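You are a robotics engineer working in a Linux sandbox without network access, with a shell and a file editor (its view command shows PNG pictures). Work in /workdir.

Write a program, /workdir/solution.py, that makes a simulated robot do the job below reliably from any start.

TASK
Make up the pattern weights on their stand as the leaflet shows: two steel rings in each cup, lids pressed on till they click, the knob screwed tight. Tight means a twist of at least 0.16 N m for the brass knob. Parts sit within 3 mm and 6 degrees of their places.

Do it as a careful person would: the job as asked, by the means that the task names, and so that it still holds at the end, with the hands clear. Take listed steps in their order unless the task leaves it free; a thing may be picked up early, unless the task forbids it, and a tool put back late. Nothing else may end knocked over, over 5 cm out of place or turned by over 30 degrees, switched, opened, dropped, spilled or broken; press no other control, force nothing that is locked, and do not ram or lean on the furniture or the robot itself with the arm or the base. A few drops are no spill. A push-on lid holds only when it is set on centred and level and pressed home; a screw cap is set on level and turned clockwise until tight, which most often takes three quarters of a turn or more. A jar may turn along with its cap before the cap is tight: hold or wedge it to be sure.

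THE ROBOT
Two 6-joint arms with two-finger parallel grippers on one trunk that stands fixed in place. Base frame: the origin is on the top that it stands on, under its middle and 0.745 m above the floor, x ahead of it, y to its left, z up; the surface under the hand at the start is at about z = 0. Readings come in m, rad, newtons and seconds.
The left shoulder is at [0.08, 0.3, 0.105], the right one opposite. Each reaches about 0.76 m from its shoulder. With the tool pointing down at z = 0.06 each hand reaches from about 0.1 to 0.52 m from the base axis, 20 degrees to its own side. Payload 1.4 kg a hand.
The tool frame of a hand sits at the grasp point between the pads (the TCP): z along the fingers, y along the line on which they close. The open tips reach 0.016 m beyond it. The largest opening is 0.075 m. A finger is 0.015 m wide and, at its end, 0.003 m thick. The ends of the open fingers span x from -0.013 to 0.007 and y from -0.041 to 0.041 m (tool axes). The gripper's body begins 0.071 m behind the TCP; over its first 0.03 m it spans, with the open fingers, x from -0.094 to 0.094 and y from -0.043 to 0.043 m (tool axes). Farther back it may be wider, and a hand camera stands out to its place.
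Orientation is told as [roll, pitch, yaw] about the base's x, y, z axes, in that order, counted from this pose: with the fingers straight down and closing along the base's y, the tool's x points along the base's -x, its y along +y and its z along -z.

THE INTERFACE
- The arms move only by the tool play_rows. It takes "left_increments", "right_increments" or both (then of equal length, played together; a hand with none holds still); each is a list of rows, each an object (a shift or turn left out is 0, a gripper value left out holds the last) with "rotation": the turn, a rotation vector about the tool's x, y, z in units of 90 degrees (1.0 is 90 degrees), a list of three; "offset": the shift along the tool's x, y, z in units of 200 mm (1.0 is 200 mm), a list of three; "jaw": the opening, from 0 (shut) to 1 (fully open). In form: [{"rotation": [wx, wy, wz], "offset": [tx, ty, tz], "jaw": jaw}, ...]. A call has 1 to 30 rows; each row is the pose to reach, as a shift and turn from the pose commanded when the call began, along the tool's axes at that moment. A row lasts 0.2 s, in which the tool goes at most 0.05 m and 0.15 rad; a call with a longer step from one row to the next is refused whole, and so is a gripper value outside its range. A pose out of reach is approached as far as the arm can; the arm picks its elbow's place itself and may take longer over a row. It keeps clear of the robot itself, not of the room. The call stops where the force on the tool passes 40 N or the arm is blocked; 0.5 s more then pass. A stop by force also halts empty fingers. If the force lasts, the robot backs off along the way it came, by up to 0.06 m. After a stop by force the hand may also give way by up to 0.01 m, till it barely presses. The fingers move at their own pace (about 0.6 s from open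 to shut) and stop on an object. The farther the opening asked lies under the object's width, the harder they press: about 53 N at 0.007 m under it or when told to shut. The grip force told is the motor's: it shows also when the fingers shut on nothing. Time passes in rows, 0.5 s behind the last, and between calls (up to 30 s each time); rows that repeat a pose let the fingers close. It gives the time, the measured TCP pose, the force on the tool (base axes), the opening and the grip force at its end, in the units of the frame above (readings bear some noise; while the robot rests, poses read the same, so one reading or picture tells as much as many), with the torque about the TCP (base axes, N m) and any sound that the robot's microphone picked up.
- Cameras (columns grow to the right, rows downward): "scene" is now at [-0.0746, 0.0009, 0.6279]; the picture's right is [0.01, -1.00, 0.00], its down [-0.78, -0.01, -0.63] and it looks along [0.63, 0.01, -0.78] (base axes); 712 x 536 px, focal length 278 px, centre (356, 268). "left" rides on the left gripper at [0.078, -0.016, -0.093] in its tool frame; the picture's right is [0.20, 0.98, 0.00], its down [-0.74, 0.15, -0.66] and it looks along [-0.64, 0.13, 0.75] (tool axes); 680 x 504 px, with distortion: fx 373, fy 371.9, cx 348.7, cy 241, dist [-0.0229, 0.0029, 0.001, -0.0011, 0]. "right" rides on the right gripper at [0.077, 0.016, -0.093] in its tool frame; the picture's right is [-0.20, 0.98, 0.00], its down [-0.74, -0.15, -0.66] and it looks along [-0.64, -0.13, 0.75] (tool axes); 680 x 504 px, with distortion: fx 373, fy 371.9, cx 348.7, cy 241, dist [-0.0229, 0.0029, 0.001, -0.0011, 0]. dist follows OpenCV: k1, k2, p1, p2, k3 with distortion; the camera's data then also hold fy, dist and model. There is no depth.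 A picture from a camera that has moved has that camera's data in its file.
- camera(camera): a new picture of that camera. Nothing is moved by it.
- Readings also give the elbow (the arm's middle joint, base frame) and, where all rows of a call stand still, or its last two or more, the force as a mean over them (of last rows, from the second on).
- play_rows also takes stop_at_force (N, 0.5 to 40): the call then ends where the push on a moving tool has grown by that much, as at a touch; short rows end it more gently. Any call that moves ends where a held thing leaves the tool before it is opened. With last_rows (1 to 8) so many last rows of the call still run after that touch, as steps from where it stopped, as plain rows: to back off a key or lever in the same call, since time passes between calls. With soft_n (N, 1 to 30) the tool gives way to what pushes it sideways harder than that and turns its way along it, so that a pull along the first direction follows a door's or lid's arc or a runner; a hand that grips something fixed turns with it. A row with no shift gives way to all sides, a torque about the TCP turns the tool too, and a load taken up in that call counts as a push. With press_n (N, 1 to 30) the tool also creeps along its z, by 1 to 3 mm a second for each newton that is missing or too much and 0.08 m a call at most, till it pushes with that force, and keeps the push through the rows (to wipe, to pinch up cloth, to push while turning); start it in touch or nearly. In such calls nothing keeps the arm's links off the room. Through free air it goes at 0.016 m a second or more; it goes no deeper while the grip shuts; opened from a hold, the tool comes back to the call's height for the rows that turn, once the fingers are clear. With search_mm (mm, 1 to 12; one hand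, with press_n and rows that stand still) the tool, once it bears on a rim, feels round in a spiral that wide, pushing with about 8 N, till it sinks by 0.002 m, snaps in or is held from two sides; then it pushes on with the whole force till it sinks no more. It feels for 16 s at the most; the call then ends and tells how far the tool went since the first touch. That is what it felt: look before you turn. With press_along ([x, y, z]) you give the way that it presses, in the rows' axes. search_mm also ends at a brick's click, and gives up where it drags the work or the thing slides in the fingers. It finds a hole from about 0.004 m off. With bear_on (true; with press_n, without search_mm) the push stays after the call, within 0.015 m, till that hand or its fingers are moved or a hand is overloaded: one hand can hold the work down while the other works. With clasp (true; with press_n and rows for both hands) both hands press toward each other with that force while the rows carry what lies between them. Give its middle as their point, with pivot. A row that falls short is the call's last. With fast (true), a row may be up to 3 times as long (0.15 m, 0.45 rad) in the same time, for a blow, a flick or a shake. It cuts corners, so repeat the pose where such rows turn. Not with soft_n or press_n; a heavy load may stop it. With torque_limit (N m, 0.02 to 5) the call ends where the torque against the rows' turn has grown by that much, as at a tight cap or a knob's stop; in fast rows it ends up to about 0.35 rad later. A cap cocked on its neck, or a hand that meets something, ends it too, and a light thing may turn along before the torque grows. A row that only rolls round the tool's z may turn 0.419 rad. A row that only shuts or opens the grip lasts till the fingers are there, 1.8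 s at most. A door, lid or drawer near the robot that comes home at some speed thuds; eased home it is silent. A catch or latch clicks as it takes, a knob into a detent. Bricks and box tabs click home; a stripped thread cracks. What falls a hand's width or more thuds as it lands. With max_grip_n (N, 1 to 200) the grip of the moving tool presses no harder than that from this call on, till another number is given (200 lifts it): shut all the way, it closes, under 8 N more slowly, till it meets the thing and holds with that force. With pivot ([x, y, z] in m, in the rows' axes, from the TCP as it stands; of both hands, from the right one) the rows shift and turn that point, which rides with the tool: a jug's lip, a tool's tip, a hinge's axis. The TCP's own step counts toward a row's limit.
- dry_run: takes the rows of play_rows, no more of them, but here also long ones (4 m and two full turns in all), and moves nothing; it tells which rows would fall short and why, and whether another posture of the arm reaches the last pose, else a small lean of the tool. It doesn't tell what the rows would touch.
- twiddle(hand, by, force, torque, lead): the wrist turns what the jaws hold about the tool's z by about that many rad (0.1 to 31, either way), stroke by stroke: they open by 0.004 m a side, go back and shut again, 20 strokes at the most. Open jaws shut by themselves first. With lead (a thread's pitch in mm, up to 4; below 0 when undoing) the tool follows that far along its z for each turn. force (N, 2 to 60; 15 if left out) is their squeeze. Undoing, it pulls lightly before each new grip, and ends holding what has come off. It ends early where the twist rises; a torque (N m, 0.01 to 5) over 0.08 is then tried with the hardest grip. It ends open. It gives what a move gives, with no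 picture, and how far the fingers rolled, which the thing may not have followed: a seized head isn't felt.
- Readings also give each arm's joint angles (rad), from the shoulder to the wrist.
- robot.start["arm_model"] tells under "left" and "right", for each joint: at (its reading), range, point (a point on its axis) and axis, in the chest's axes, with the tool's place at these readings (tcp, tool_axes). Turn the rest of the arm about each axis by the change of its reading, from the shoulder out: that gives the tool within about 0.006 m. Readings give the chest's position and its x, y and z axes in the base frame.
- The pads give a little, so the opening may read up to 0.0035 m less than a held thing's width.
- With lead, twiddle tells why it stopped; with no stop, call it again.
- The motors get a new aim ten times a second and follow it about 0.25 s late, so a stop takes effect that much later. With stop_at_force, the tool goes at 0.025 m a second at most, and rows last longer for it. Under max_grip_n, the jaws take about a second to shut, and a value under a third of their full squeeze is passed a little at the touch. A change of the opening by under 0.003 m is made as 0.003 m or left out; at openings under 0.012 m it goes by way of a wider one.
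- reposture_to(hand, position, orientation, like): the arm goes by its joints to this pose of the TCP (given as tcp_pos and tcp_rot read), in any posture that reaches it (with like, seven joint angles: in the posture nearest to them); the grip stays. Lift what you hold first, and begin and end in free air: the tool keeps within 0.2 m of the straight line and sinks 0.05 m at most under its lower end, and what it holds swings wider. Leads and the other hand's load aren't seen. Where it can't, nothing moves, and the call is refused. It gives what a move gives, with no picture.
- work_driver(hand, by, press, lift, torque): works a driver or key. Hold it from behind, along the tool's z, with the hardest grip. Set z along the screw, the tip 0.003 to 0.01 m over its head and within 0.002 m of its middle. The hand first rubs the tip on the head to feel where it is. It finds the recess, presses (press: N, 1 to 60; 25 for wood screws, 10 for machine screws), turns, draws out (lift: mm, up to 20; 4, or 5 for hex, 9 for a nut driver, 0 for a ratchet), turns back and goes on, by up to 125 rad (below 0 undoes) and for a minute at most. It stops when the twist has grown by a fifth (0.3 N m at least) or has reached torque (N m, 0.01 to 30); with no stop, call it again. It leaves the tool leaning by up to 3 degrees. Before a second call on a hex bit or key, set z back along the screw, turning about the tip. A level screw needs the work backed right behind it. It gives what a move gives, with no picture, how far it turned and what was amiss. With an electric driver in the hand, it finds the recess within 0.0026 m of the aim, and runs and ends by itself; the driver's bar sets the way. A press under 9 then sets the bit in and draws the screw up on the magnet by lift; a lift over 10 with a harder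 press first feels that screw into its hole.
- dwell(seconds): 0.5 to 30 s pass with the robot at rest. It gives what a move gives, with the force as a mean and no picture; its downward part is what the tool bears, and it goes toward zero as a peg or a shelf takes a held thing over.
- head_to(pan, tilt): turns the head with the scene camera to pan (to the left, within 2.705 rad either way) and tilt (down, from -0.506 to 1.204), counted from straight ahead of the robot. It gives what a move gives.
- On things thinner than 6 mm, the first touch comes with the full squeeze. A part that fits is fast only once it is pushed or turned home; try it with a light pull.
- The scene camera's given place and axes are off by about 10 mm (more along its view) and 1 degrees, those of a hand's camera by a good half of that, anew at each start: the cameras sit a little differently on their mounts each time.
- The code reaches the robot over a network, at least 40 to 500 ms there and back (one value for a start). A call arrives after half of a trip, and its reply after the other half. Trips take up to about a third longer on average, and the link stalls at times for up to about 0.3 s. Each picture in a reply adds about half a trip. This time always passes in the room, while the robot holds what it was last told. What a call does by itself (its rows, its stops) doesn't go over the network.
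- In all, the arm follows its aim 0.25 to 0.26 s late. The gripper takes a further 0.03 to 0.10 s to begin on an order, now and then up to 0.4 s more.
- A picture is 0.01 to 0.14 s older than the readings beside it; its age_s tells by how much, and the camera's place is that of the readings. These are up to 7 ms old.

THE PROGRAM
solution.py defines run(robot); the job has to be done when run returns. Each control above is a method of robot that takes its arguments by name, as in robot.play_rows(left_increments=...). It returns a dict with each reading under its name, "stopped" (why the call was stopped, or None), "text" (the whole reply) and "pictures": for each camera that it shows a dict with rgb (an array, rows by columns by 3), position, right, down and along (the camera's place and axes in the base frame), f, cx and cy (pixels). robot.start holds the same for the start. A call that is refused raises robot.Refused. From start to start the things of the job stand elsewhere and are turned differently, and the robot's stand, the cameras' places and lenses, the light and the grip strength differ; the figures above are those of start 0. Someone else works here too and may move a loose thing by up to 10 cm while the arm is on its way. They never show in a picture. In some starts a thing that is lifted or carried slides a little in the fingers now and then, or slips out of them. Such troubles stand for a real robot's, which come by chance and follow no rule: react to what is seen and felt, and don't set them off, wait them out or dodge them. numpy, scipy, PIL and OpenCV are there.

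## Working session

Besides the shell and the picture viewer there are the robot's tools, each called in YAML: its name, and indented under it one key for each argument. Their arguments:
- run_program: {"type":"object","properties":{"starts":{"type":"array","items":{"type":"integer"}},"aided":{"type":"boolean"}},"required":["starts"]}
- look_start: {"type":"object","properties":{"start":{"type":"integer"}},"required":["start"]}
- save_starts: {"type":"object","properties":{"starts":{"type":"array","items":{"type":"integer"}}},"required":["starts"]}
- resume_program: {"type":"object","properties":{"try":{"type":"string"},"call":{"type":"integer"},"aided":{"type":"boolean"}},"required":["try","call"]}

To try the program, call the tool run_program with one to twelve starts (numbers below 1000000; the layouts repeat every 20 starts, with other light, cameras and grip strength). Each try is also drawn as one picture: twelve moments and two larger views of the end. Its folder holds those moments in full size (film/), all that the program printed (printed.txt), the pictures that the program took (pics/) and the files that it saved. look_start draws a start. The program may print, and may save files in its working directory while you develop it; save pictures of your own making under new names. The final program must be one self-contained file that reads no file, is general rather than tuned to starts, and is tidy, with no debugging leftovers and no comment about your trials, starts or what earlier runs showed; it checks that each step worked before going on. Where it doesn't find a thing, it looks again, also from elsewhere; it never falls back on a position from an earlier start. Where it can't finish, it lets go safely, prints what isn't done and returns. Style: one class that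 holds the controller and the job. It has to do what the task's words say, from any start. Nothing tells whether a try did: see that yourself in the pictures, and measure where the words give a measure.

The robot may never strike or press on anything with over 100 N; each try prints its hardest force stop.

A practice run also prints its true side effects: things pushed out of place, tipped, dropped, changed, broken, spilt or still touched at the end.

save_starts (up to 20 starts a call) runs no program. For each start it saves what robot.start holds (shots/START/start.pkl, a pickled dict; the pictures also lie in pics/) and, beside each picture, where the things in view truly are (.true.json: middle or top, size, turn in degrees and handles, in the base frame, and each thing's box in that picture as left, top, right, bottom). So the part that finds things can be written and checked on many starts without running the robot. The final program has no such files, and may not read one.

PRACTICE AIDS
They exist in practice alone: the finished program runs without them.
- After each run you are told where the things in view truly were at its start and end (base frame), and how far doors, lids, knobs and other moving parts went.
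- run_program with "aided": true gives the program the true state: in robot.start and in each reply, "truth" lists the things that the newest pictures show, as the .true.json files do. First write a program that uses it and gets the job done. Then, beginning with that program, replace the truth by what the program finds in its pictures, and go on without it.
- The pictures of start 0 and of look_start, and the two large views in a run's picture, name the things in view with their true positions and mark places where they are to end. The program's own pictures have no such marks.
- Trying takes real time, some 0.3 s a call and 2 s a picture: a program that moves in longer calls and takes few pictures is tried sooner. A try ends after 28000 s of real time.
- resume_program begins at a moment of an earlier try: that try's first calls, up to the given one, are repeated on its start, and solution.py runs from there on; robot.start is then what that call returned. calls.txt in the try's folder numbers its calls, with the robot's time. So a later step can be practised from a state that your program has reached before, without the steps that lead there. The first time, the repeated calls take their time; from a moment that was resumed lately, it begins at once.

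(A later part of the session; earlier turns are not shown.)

```bash
cd /workdir && cat build.sh && wc -l src/* && cat src/a.py
```

```text
#!/bin/bash
# dev build: ./build.sh ; resumed: ./build.sh resume RUN CALL ; final build: ./build.sh final
cd /workdir
if [ "$1" = final ]; then cat src/a.py src/b.py src/c.py src/z.py > solution.py
else cat src/a.py src/b.py src/c.py src/dev.py src/exp.py > solution.py; fi
if [ "$1" = resume ]; then echo "RESUME=($3,'$(base64 -w0 runs/$2*/ck_$3.pkl)')" >> solution.py; fi
python3 -c "import ast;ast.parse(open('/workdir/solution.py').read())"
  532 src/a.py
  431 src/b.py
  248 src/c.py
   86 src/dev.py
   34 src/exp.py
 1331 total
"""Make up the pattern weights on their stand.

The hand cameras calibrate both arms on the things of the job. Each part is then found by its
colour and outline, taken level with the fingers leaning forward, and threaded onto the rod.
Poses are 4 x 4 matrices; lengths are in metres and angles in radians unless noted.
"""
from itertools import product
from types import SimpleNamespace

import cv2
import numpy as np
from scipy.spatial.transform import Rotation

MM = 0.001
UP = np.array([0.0, 0.0, 1.0])
SIXTH = np.pi / 3
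FINGERS_DOWN = np.diag([-1.0, 1.0, -1.0])
MAP_STEP = 0.002

TRAY_FLOOR, BASE_TOP, ROD_TOP = 0.005, 0.0235, 0.165
FULL_OPENING = 0.075
FINGERTIP = np.array([6.4, 0.0, 16.5]) * MM          # the lowest corner of the leaning pads
JOINTS = [0, 1, 3, 4, 5, 6]
RAISED = np.array([-0.27, 1.68, 1.13, 1.57, 0.0])   # joints 2 to 6 with the hand high and near
TRAIL = np.array([5, 9, 12, 12, 9, 7]) * 1e-3        # how far friction keeps a joint behind
STIFFNESS = np.array([80, 80, 80, 10, 10, 10])       # of the joints, in N m per radian
# An arm's errors: joint offsets, a shift of the whole, the camera's seat and the joints' play.
OFFSETS, SHIFT, SEAT, PLAY = slice(0, 6), slice(6, 9), slice(9, 15), slice(15, 21)
USUAL_ERRORS = np.r_[np.zeros(15), 0.002, 0.0004, 0.0002, 0.0004, 0.0008, 0.0004]
ERROR_SPREAD = np.r_[[0.01] * 3, [0.06] * 3, [0.015] * 3, [0.005] * 3, [0.007] * 3, 0.001, [0.0004] * 5]
VIEW_SPREAD = np.array([0.0002] * 3 + [0.001] * 3)
ROOT_PLATE = 0.053                                   # behind the TCP; the rod's top has to stay off it
MAP_CERTAINTY = np.diag(np.array([0.0015, 0.0015, 0.001]) ** -2)
PUSHES = (19, 22, 25, 28)                            # on a lid, in newtons
GAP = 0.007                                          # between an open finger and the part
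HOVER = 0.012                                        # of a part over the rod while it is aimed
# Balls (tool frame: x, y, z, radius) around the fingers, the body's plate and the camera.
HAND_BALLS = np.array([[0, 0, 5, 42], [-20, 0, -40, 55], [-44, 0, -85, 75], [85, 0, -102, 32]]) * MM
BODY_BALLS = np.array([[85, 0, -102, 19], [-80, 35, -80, 22], [-80, -35, -80, 22]]) * MM
FINGER_BALLS = np.array([[0, 1, 11, 6], [-4, 2, -2, 8], [-18, 2, -8, 8], [-3, 7, -24, 10], [-32, 5, -26, 10]]) * MM


# ---------------------------------------------------------------- geometry

def pose(position=(0, 0, 0), turn=(0, 0, 0)):
    result = np.eye(4)
    result[:3, :3] = cv2.Rodrigues(np.array(turn, float))[0]
    result[:3, 3] = position
    return result


def upright(position, yaw=0.0):
    return pose(position, yaw * UP)


def apply(frame, points):
    return np.asarray(points) @ frame[:3, :3].T + frame[:3, 3]


def twist(step, pivot):
    """The motion that turns by step[3:] about the pivot and shifts by step[:3]."""
    return pose(pivot + step[:3], step[3:]) @ pose(-pivot)


def twist_basis(pivot):
    """Maps a small twist about the pivot to the same twist about the origin."""
    basis = np.eye(6)
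    basis[:3, 3:] = np.cross(pivot, np.eye(3)).T
    return basis


def turn_between(start, end):
    return Rotation.from_matrix(end[:3, :3] @ start[:3, :3].T).as_rotvec()


def yaw_of(frame):
    return np.arctan2(frame[1, 0], frame[0, 0])


def tilt_of(frame):
    return np.arccos(min(frame[2, 2], 1.0))


def wrap(angle, period=2 * np.pi):
    return (angle + period / 2) % period - period / 2


def toward(heading):
    return np.array([np.cos(heading), np.sin(heading), 0.0])


def hand_pose(position, pitch, heading, roll=0.0):
    """Tool pose with the fingers leaning by pitch from the vertical toward the heading."""
    result = pose(position)
    result[:3, :3] = Rotation.from_euler('xyz', [roll, -pitch, heading]).as_matrix() @ FINGERS_DOWN
    return result


def axes_pose(position, axes):
    result = pose(position)
    result[:3, :3] = Rotation.from_matrix(np.transpose(axes)).as_matrix()
    return result


# ---------------------------------------------------------------- shapes (given in mm)

def loop(radius, height, sides=48):
    """Corners of a regular polygon with the given inner radius and a flat facing along x."""
    angles = (np.arange(sides) + 0.5) * 2 * np.pi / sides
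    corner = radius / np.cos(np.pi / sides)
    return MM * np.c_[corner * np.cos(angles), corner * np.sin(angles), np.full(sides, height)]


def lathe(profile, sides=48):
    return np.vstack([loop(radius, height, sides) for radius, height in profile])


def slab(inset, height):
    """Outline of the stand's base, a rectangle with round corners."""
    corner = loop(CORNER - inset, height, 24)
    return corner + np.sign(corner) * [95 - CORNER, 64.7 - CORNER, 0] * MM


def shape(solids=(), creases=(), rims=(), lines=()):
    """Convex solids give silhouettes; creases show on the near side, rims from above."""
    return SimpleNamespace(solids=solids, creases=creases, rims=rims, lines=lines)


def stand_shape(covered_to):
    rod = lathe([(4.95, min(covered_to / MM, 150)), (4.95, 151), (4, 153)], 24)
    stud = lathe([(3, 153), (3, 164), (2, 165)], 24)
    base = np.vstack([slab(0, 0), slab(0, 21.8)])
    return shape([base, rod, stud], [slab(0.3, 21.7)])


def finger_shape(opening, mirror):
    return shape(lines=[(np.array(edge) * MM + [0, side * opening / 2, 0]) * [1, mirror, 1]
                        for side, *edge in FINGER_EDGES])


CORNER = 10
RING = shape([lathe([(22.3, 0.3), (22.3, 6.8), (21.95, 7.55)])], [loop(21.95, 7.55)], [loop(6, 8)])
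CUP = shape([lathe([(27.6, 0), (28, 0.7), (28, 26.4)], 6)], [loop(28, 26.4, 6)], [loop(24.3, 27.05, 6)])
LID = shape([lathe([(28, 5.6), (28, 12.05)], 6)], [loop(28, 12.05, 6)], [loop(5.3, 13.1)])
CUSHION = shape([lathe([(25.3, 0), (27.9, 13.5), (27.3, 17.5), (25.2, 21), (22, 23.5), (18, 24.5)])])
KNOB = shape([lathe([(13.6, 0), (13.6, 16), (12.3, 18.3), (7, 19.6)])])


def part_kind(model, hue, side, width, height, pinch, sinks=0.0, hexagonal=False):
    """A part is held with the fingertips pinch above its underside, and sinks into the one below."""
    return SimpleNamespace(shape=model, hue=hue, side=side, width=width * MM, height=height * MM,
                           pinch=pinch * MM, sinks=sinks * MM, hexagonal=hexagonal,
                           radius=width * MM * (0.58 if hexagonal else 0.5))


COLOURS = {'white': 'grey', 'wooden': 'wood', 'purple': 'purple'}
KINDS = {
    **{f'{colour} cup': part_kind(CUP, hue, 'left', 56, 27, 16, hexagonal=True)
       for colour, hue in COLOURS.items()},
    **{f'{colour} lid': part_kind(LID, hue, 'left', 56, 14, 7, 5.5, hexagonal=True)
       for colour, hue in COLOURS.items()},
    'ring': part_kind(RING, 'grey', 'right', 45, 8, -1),
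    'pincushion': part_kind(CUSHION, 'red', 'right', 56, 25, 8),
    'knob': part_kind(KNOB, 'brass', 'right', 28, 20, 5),
}

STEPS = [step for colour in COLOURS for step in (f'{colour} cup', 'ring', 'ring', f'{colour} lid')]
STEPS += ['pincushion', 'knob']

FINGER_EDGES = [(1, (6.46, 23.81, -50.38), (6.41, 3.97, -2.48)),
                (1, (6.27, 6.78, -6.03), (6.19, 3.53, 12.88)),
                (1, (-49.17, 2.3, -33.02), (-2.72, -0.46, 19.61)),
                (-1, (-47.03, -1.99, -30.39), (-10.75, 0.28, 10.33)),
                (-1, (-2.36, 0.05, 16.37), (1.53, -0.07, 16.59)),
                (-1, (6.65, -21.73, -45.78), (6.35, -4.5, -3.95)),
                (-1, (6.38, -6.74, -7.59), (6.32, -2.92, 14.05))]
FINGER_SOLIDS = [MM * np.array(corners) for corners in (
    [(6.4, 0, 16.6), (-6, 0, 16.6), (6.4, 3, 16.6), (6.4, 7.8, -11.6), (-31, 0, -11.6),
     (6.4, 0, -11.6)],
    [(6.4, 7.8, -11.6), (-31, 0, -11.6), (6.4, 0, -11.6), (6.4, 26, -54), (-50, 0, -33),
     (-62, 0, -66), (6.4, 0, -66), (6.4, 27, -66)])]

# Edges are sought in brightness and, with more weight, in two colour differences.
CONTRAST = np.float32([[0.5, 0.5, 0.5], [0.9, -1.8, 0.9], [0.9, 0, -0.9]]).T
NO_FIT = SimpleNamespace(place=np.eye(4), quality=0.0, count=0, matches=[])

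# Hues as (R + B - 2 G, R - B) of the logarithms, counted from the green of the table.
HUES = {'green': (-0.03, -0.03), 'grey': (0.2, 0.0), 'wood': (0.115, 0.465),
        'purple': (0.76, -0.09), 'red': (0.89, 0.68), 'brass': (-0.31, 0.77)}


# ---------------------------------------------------------------- pictures

def make_view(picture):
    """Frees a picture of distortion and prepares it for the search of edges and colours."""
    focal = np.array([picture['f'], picture.get('fy', picture['f'])])
    centre = np.array([picture['cx'], picture['cy']])
    lens = np.array([[focal[0], 0, centre[0]], [0, focal[1], centre[1]], [0, 0, 1]])
    image = picture['rgb'].astype(np.float32)
    grid = cv2.initUndistortRectifyMap(lens, np.array(picture.get('dist', [0] * 5), float), None,
                                       lens, image.shape[1::-1], cv2.CV_32FC1)
    image = cv2.remap(image, *grid, cv2.INTER_CUBIC, borderMode=cv2.BORDER_REPLICATE)
    image = cv2.GaussianBlur(np.clip(image, 0, 255), (0, 0), 0.7)
    camera = axes_pose(picture['position'], [picture[k] for k in ('right', 'down', 'along')])
    return SimpleNamespace(image=image, contrast=image @ CONTRAST, focal=focal, centre=centre,
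                           camera=camera, slopes=None, hidden=np.zeros(image.shape[:2], bool))


def project(view, points):
    local = apply(np.linalg.inv(view.camera), points)
    return local[..., :2] / np.maximum(local[..., 2:], 0.005) * view.focal + view.centre


def in_sight(view, pixels, margin=3):
    height, width = view.hidden.shape
    column, row = np.moveaxis(pixels.round().astype(int), -1, 0)
    inside = (column >= margin) & (column < width - margin) & (row >= margin) & (row < height - margin)
    return inside & ~view.hidden[row.clip(0, height - 1), column.clip(0, width - 1)]


def cover(view, solids, margin=2):
    """The pixels that the convex solids cover, with a margin."""
    mask = np.zeros(view.hidden.shape, np.uint8)
    for solid in solids:
        cv2.fillConvexPoly(mask, cv2.convexHull(project(view, solid).round().astype(np.int32)), 1)
    return cv2.dilate(mask, np.ones((2 * margin + 1,) * 2)) > 0


def without(view, mask):
    """The same view, but no edge is sought under the mask."""
    return SimpleNamespace(**{**vars(view), 'hidden': view.hidden | mask, 'slopes': None})


def sample(image, pixels):
    pixels = pixels.astype(np.float32)
    return cv2.remap(image, pixels[..., 0], pixels[..., 1], cv2.INTER_LINEAR,
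                     borderMode=cv2.BORDER_REPLICATE)


def outline(view, model, place, spacing=4.0):
    """Points on the visible edges of a shape (in its own frame), their pixels and normals."""
    eye = apply(np.linalg.inv(place), view.camera[:3, 3])
    edges = [np.array(line)[None] for line in model.lines]
    for solid in model.solids:
        order = cv2.convexHull(project(view, apply(place, solid)).astype(np.float32), returnPoints=False)
        edges.append(np.stack([solid[order[:, 0]], solid[np.roll(order[:, 0], -1)]], 1))
    for whole, loops in ((False, model.creases), (True, model.rims)):
        for corners in loops:
            if eye[2] > corners[0, 2]:
                sides = np.stack([corners, np.roll(corners, -1, 0)], 1)
                outward = np.cross(sides[:, 1] - sides[:, 0], UP)
                edges.append(sides[whole | (np.sum(outward * (eye - corners), 1) > 0)])
    if not edges:
        return np.zeros((0, 3)), np.zeros((0, 2)), np.zeros((0, 2))
    edges = np.concatenate(edges)
    ends = project(view, apply(place, edges))
    runs = ends[:, 1] - ends[:, 0]
    lengths = np.linalg.norm(runs, axis=1).clip(1e-6, 1500)
    reach = np.cumsum(lengths)
    marks = np.arange(spacing / 2, reach[-1], spacing)
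    index = np.searchsorted(reach, marks)
    share = 1 - (reach[index] - marks) / lengths[index]
    points = edges[index, 0] + (edges[index, 1] - edges[index, 0]) * share[:, None]
    pixels = project(view, apply(place, points))
    normals = runs[index, ::-1] * [-1, 1] / lengths[index, None]
    seen = in_sight(view, pixels)
    return points[seen], pixels[seen], normals[seen]


def match_edges(view, model, place, span):
    """Pairs each outline point with the best edge within span pixels along its normal."""
    points, pixels, normals = outline(view, model, place)
    if len(points) == 0:
        return None
    steps = np.arange(-span - 1.5, span + 1.6, 0.5)
    colours = sample(view.contrast, pixels[:, None] + normals[:, None] * steps[:, None])
    slope = np.linalg.norm(colours[:, 4:] - colours[:, :-4], axis=2)
    steps = steps[2:-2]
    is_peak = (slope[:, 1:-1] >= slope[:, :-2]) & (slope[:, 1:-1] >= slope[:, 2:])
    merit = is_peak * np.minimum(slope[:, 1:-1], 45) * np.exp(-0.5 * (steps[1:-1] / (0.8 * span)) ** 2)
    best, rows = merit.argmax(1) + 1, np.arange(len(points))
    before, peak, after = (slope[rows, best + k] for k in (-1, 0, 1))
    offset = steps[best] + 0.25 * np.clip((before - after) / np.minimum(before - 2 * peak + after, -1e-6), -2, 2)
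    weights = np.clip((peak - 5) / 12, 0, 1) * (merit.max(1) > 0)
    return SimpleNamespace(view=view, points=points, pixels=pixels + normals * offset[:, None],
                           normals=normals, weights=weights)


def edge_errors(match, place):
    """Pixel errors of a match and their derivatives by a twist of the shape about the origin."""
    view, points = match.view, apply(place, match.points)
    local = apply(np.linalg.inv(view.camera), points)
    depth = np.maximum(local[:, 2:], 0.005)
    errors = np.sum((match.pixels - project(view, points)) * match.normals, 1)
    across = match.normals * view.focal / depth
    slope = np.c_[across, -np.sum(across * local[:, :2] / depth, 1)] @ view.camera[:3, :3].T
    return errors, np.c_[slope, np.cross(points, slope)]


def refine(views, model, guess, spread, spans=(6, 4, 3, 2, 2), pivot=None, start=None):
    """Fits a shape to the edges in the views, given a guess with its spread along its own axes.

    The result holds the place, the share of the outline that lies on edges, and the matches.
    """
    pivot = guess[:3, 3] if pivot is None else pivot
    place, scaled = guess if start is None else start, np.kron(np.eye(2), guess[:3, :3]) * spread
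    for span in spans:
        matches = [m for m in (match_edges(view, model, place, span) for view in views) if m]
        if not matches:
            return NO_FIT
        trust = np.concatenate([m.weights for m in matches])
        errors, slopes = map(np.concatenate, zip(*(edge_errors(m, place) for m in matches)))
        moved = apply(place @ np.linalg.inv(guess), pivot)
        so_far = np.linalg.solve(scaled, np.r_[moved - pivot, turn_between(guess, place)])
        slopes, step = slopes @ twist_basis(moved) @ scaled, np.zeros(6)
        for scale in np.geomspace(0.7 * span, max(0.7, 0.2 * span), 5):
            weights = trust / (1 + ((errors - slopes @ step) / scale) ** 2) ** 2
            certainty = slopes.T @ (slopes * weights[:, None]) + np.eye(6)
            step = np.linalg.solve(certainty, slopes.T @ (weights * errors) - so_far)
        place = twist(scaled @ step, moved) @ place
    on_edge = (np.abs(errors - slopes @ step) < 1.0) & (trust > 0.3)
    for match in matches:
        match.weights, weights = np.split(weights, [len(match.weights)])
    return SimpleNamespace(place=place, quality=on_edge.mean(), count=len(errors), matches=matches,
                           certainty=certainty / np.outer(spread, spread))


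def shift_grid(*axes):
    """All sums of steps along the axes, each given as (direction, reach, step)."""
    shifts = np.zeros((1, 3))
    for direction, reach, step in axes:
        steps = np.arange(-round(reach / step), round(reach / step) + 1) * step
        shifts = (shifts[:, None] + np.outer(steps, direction)).reshape(-1, 3)
    return shifts


def search(view, model, places, shifts):
    """For each place, the shifted one that best lays the shape on edges; the best ones first."""
    if view.slopes is None:
        smooth = cv2.GaussianBlur(view.contrast, (0, 0), 1.5)
        along_x, along_y = cv2.Sobel(smooth, -1, 1, 0) / 8, cv2.Sobel(smooth, -1, 0, 1) / 8
        strengths = np.array([np.linalg.norm(along_x * np.cos(a) + along_y * np.sin(a), axis=2)
                              for a in np.arange(8) * np.pi / 8], np.float32)
        excess = (strengths - np.roll(strengths, 4, 0)).clip(-3, None)
        view.slopes = np.pad(excess / (np.abs(excess) + 5) * ~view.hidden, ((0, 0), (1, 1), (1, 1)))
    found, to_camera = [], np.linalg.inv(view.camera)
    moves = np.float32(shifts @ view.camera[:3, :3])[:, None]
    for place in places:
        points, _, normals = outline(view, model, place, 6.0)
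        if len(points) < 10:
            continue
        directions = np.round(np.arctan2(normals[:, 1], normals[:, 0]) / (np.pi / 8)).astype(int) % 8
        local = np.float32(apply(to_camera @ place, points)) + moves
        column, row = ((local[..., k] / np.maximum(local[..., 2], 0.005) * view.focal[k] + view.centre[k] + 1.5)
                       .clip(0, view.slopes.shape[2 - k] - 1).astype(int) for k in (0, 1))
        votes = view.slopes[directions, row, column].mean(1)
        found.append((votes.max(), pose(shifts[votes.argmax()]) @ place))
    return [place for _, place in sorted(found, key=lambda entry: -entry[0])]


def best_fit(view, model, guess, starts, spread, spans=(4, 3, 2, 2), pivot=None):
    """The fit from several starts that has the most support."""
    fits = [refine([view], model, start if guess is None else guess, spread, spans, pivot, start)
            for start in starts]
    return max(fits, key=support, default=NO_FIT)


def support(fit):
    return fit.count * (fit.quality - 0.55)


def shows_rims(view, model, place):
    """Tells whether the holes and inner rims of a shape lie on edges, as far as they are in view."""
    match = match_edges(view, shape(rims=model.rims), place, 2) if model.rims else None
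    return match is None or np.mean((np.abs(edge_errors(match, place)[0]) < 1.3) & (match.weights > 0.3)) > 0.55


def sighted(view, point):
    """A point from one view with its certainty: high across the line of sight, low along it."""
    ray = point - view.camera[:3, 3]
    along = np.outer(ray, ray) / (ray @ ray)
    return point, (np.eye(3) - along) / 0.0005 ** 2 + along / 0.006 ** 2


def blend(*estimates):
    """The likeliest point, given estimates of it as (point, certainty)."""
    return np.linalg.solve(sum(certainty for _, certainty in estimates),
                           sum(certainty @ point for point, certainty in estimates))


def seen_share(view, model, place):
    return in_sight(view, project(view, apply(place, model.solids[0]))).mean()


def hue_of(colours):
    red, green, blue = np.moveaxis(np.log(colours + 8), -1, 0)
    return np.stack([red + blue - 2 * green, red - blue], -1)


def table_map(view, height):
    """The view laid out on a level plane: its grid, the hue there, and where it was seen."""
    grid = np.stack(np.meshgrid(np.arange(0.05, 0.66, MAP_STEP), np.arange(-0.68, 0.68, MAP_STEP),
                                [height], indexing='ij'), -1)[:, :, 0]
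    pixels = project(view, grid)
    sight = grid - view.camera[:3, 3]
    steep = -sight[..., 2] > 0.3 * np.linalg.norm(sight, axis=2)
    return grid, hue_of(sample(view.image, pixels.clip(-9, 2000))), in_sight(view, pixels) & steep


def table_green(view):
    """The hue of the table, which is the greenest wide area in view."""
    _, hues, seen = table_map(view, 0.0)
    hues = hues[seen]
    return np.median(hues[hues[:, 0] < np.percentile(hues[:, 0], 60)], 0)


def hue_names(hues, green):
    distances = np.linalg.norm((hues - green)[..., None, :] - np.array(list(HUES.values())), axis=-1)
    return np.array(list(HUES))[distances.argmin(-1)]


def green_around(view, green, kind, place):
    """The share of green beside a part, which tells it from a drawing on the leaflet."""
    pixels = project(view, apply(place, loop(kind.radius / MM + 9, 0)))[None]
    seen = in_sight(view, pixels)
    return np.sum(seen & (hue_names(hue_of(sample(view.image, pixels)), green) == 'green')) / max(seen.sum(), 1)


def disc(radius, size):
    return cv2.circle(np.zeros((size, size), np.float32), (size // 2,) * 2, round(radius / MAP_STEP), 1, -1)


def share_under(pattern, mask, seen):
    """The share of a pattern that the mask fills, for each place of the pattern on the map."""
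    counted, found = (cv2.filter2D(np.float32(layer), -1, np.float32(pattern / pattern.sum()))
                      for layer in (seen, mask & seen))
    return found / np.maximum(counted, 0.6)


def colour_spots(view, green):
    """Round patches that may be parts, as (hue, place, score), the likeliest first."""
    grid, hues, seen = table_map(view, 0.016)
    names, spots = hue_names(hues, green), []
    for hue, radius in {kind.hue: kind.width / 2 for kind in KINDS.values()}.items():
        around = disc(radius + 0.018, 51) - disc(radius + 0.008, 51)
        score = (share_under(disc(radius, 51), names == hue, seen)
                 - 0.6 * share_under(around, names == hue, seen)
                 - 0.4 * share_under(around, names != 'green', seen))
        score = cv2.GaussianBlur(score, (0, 0), 1.5)
        is_top = (score > 0.3) & (score == cv2.dilate(score, disc(0.03, 31).astype(np.uint8)))
        spots += [(hue, point, value) for point, value in zip(grid[is_top], score[is_top])]
    return sorted(spots, key=lambda spot: -spot[2])


def stand_spot(view, green):
    """Rough place of the stand, from the grey rectangle of its base, with a score up to 1."""
    grid, hues, seen = (layer[::2, ::2] for layer in table_map(view, 0.016))
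    grey, best = hue_names(hues, green) == 'grey', (-1.0, None)
    across = 2 * MAP_STEP * np.stack(np.mgrid[-35:36, -35:36], -1)
    for yaw in np.arange(0, np.pi, 0.04):
        beyond = (np.abs(across @ upright(UP, yaw)[:2, :2]) - [0.095, 0.065]).max(2)
        score = (share_under((beyond < 0) & (beyond > -0.02), grey, seen)
                 - share_under((beyond > 0.004) & (beyond < 0.016), grey, seen))
        if score.max() > best[0]:
            best = score.max(), upright(grid.reshape(-1, 3)[score.argmax()] * [1, 1, 0], yaw)
    return best


# ---------------------------------------------------------------- kinematics

def chain(arm, joints):
    """The tool pose at these joint angles and each joint's twist about the origin."""
    frame, points, axes = np.eye(4), [], []
    for point, axis, change in zip(arm.points, arm.axes, joints - arm.zero):
        points.append(apply(frame, point))
        axes.append(frame[:3, :3] @ axis)
        joint = pose(turn=axis * change)
        joint[:3, 3] = point - joint[:3, :3] @ point
        frame = frame @ joint
    return frame @ arm.tool, np.c_[np.cross(points, axes), axes].T


def tool_pose(arm, joints):
    """Where the tool truly is when the joints read these angles."""
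    return pose(arm.errors[SHIFT]) @ chain(arm, joints + arm.errors[OFFSETS])[0]


def camera_pose(arm, joints, trailing):
    """Where the hand camera truly is, and how its pose changes with the arm's errors."""
    tool, screws = chain(arm, joints + arm.errors[OFFSETS] - arm.errors[PLAY] * trailing)
    tool = pose(arm.errors[SHIFT]) @ tool
    camera = tool @ twist(arm.errors[SEAT], arm.mount[:3, 3]) @ arm.mount
    mount = twist_basis(camera[:3, 3]) @ np.kron(np.eye(2), tool[:3, :3])
    return camera, np.c_[screws, np.eye(6, 3), mount, -screws * trailing]


def tip_slopes(arm, joints):
    """How the fingertips shift with each joint."""
    tool, screws = chain(arm, joints)
    return (twist_basis(-apply(tool, FINGERTIP)) @ screws)[:3]


def joint_step(arm, joints, target):
    """A step of the joints toward a pose of the bare chain, and the size of the miss before it."""
    tool, screws = chain(arm, joints)
    miss = np.r_[target[:3, 3] - tool[:3, 3], 0.2 * turn_between(tool, target)]
    slopes = twist_basis(-tool[:3, 3]) @ screws * [[1], [1], [1], [0.2], [0.2], [0.2]]
    return np.linalg.solve(slopes.T @ slopes + 1e-5 * np.eye(6), slopes.T @ miss), np.linalg.norm(miss)


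def solve_joints(arm, target, near=None, margin=0.06):
    """Joint readings that bring the tool truly to the target, or None if it is out of reach."""
    target = pose(-arm.errors[SHIFT]) @ target
    joints = np.r_[bearing(arm, target[:3, 3]), RAISED] if near is None else near + arm.errors[OFFSETS]
    for _ in range(30):
        step, miss = joint_step(arm, joints, target)
        if miss < 2e-5:
            joints = joints - arm.errors[OFFSETS]
            free = np.minimum(joints - arm.limits[:, 0], arm.limits[:, 1] - joints)
            return joints if free.min() > margin and joints[2] > 0.4 else None
        joints = joints + step * min(1, 0.4 / np.abs(step).max())
    return None


def bearing(arm, point):
    return np.arctan2(point[1] - arm.points[0][1], point[0] - arm.points[0][0])


def flat_distance(one, other):
    return np.linalg.norm((np.asarray(one) - other)[..., :2], axis=-1)
```

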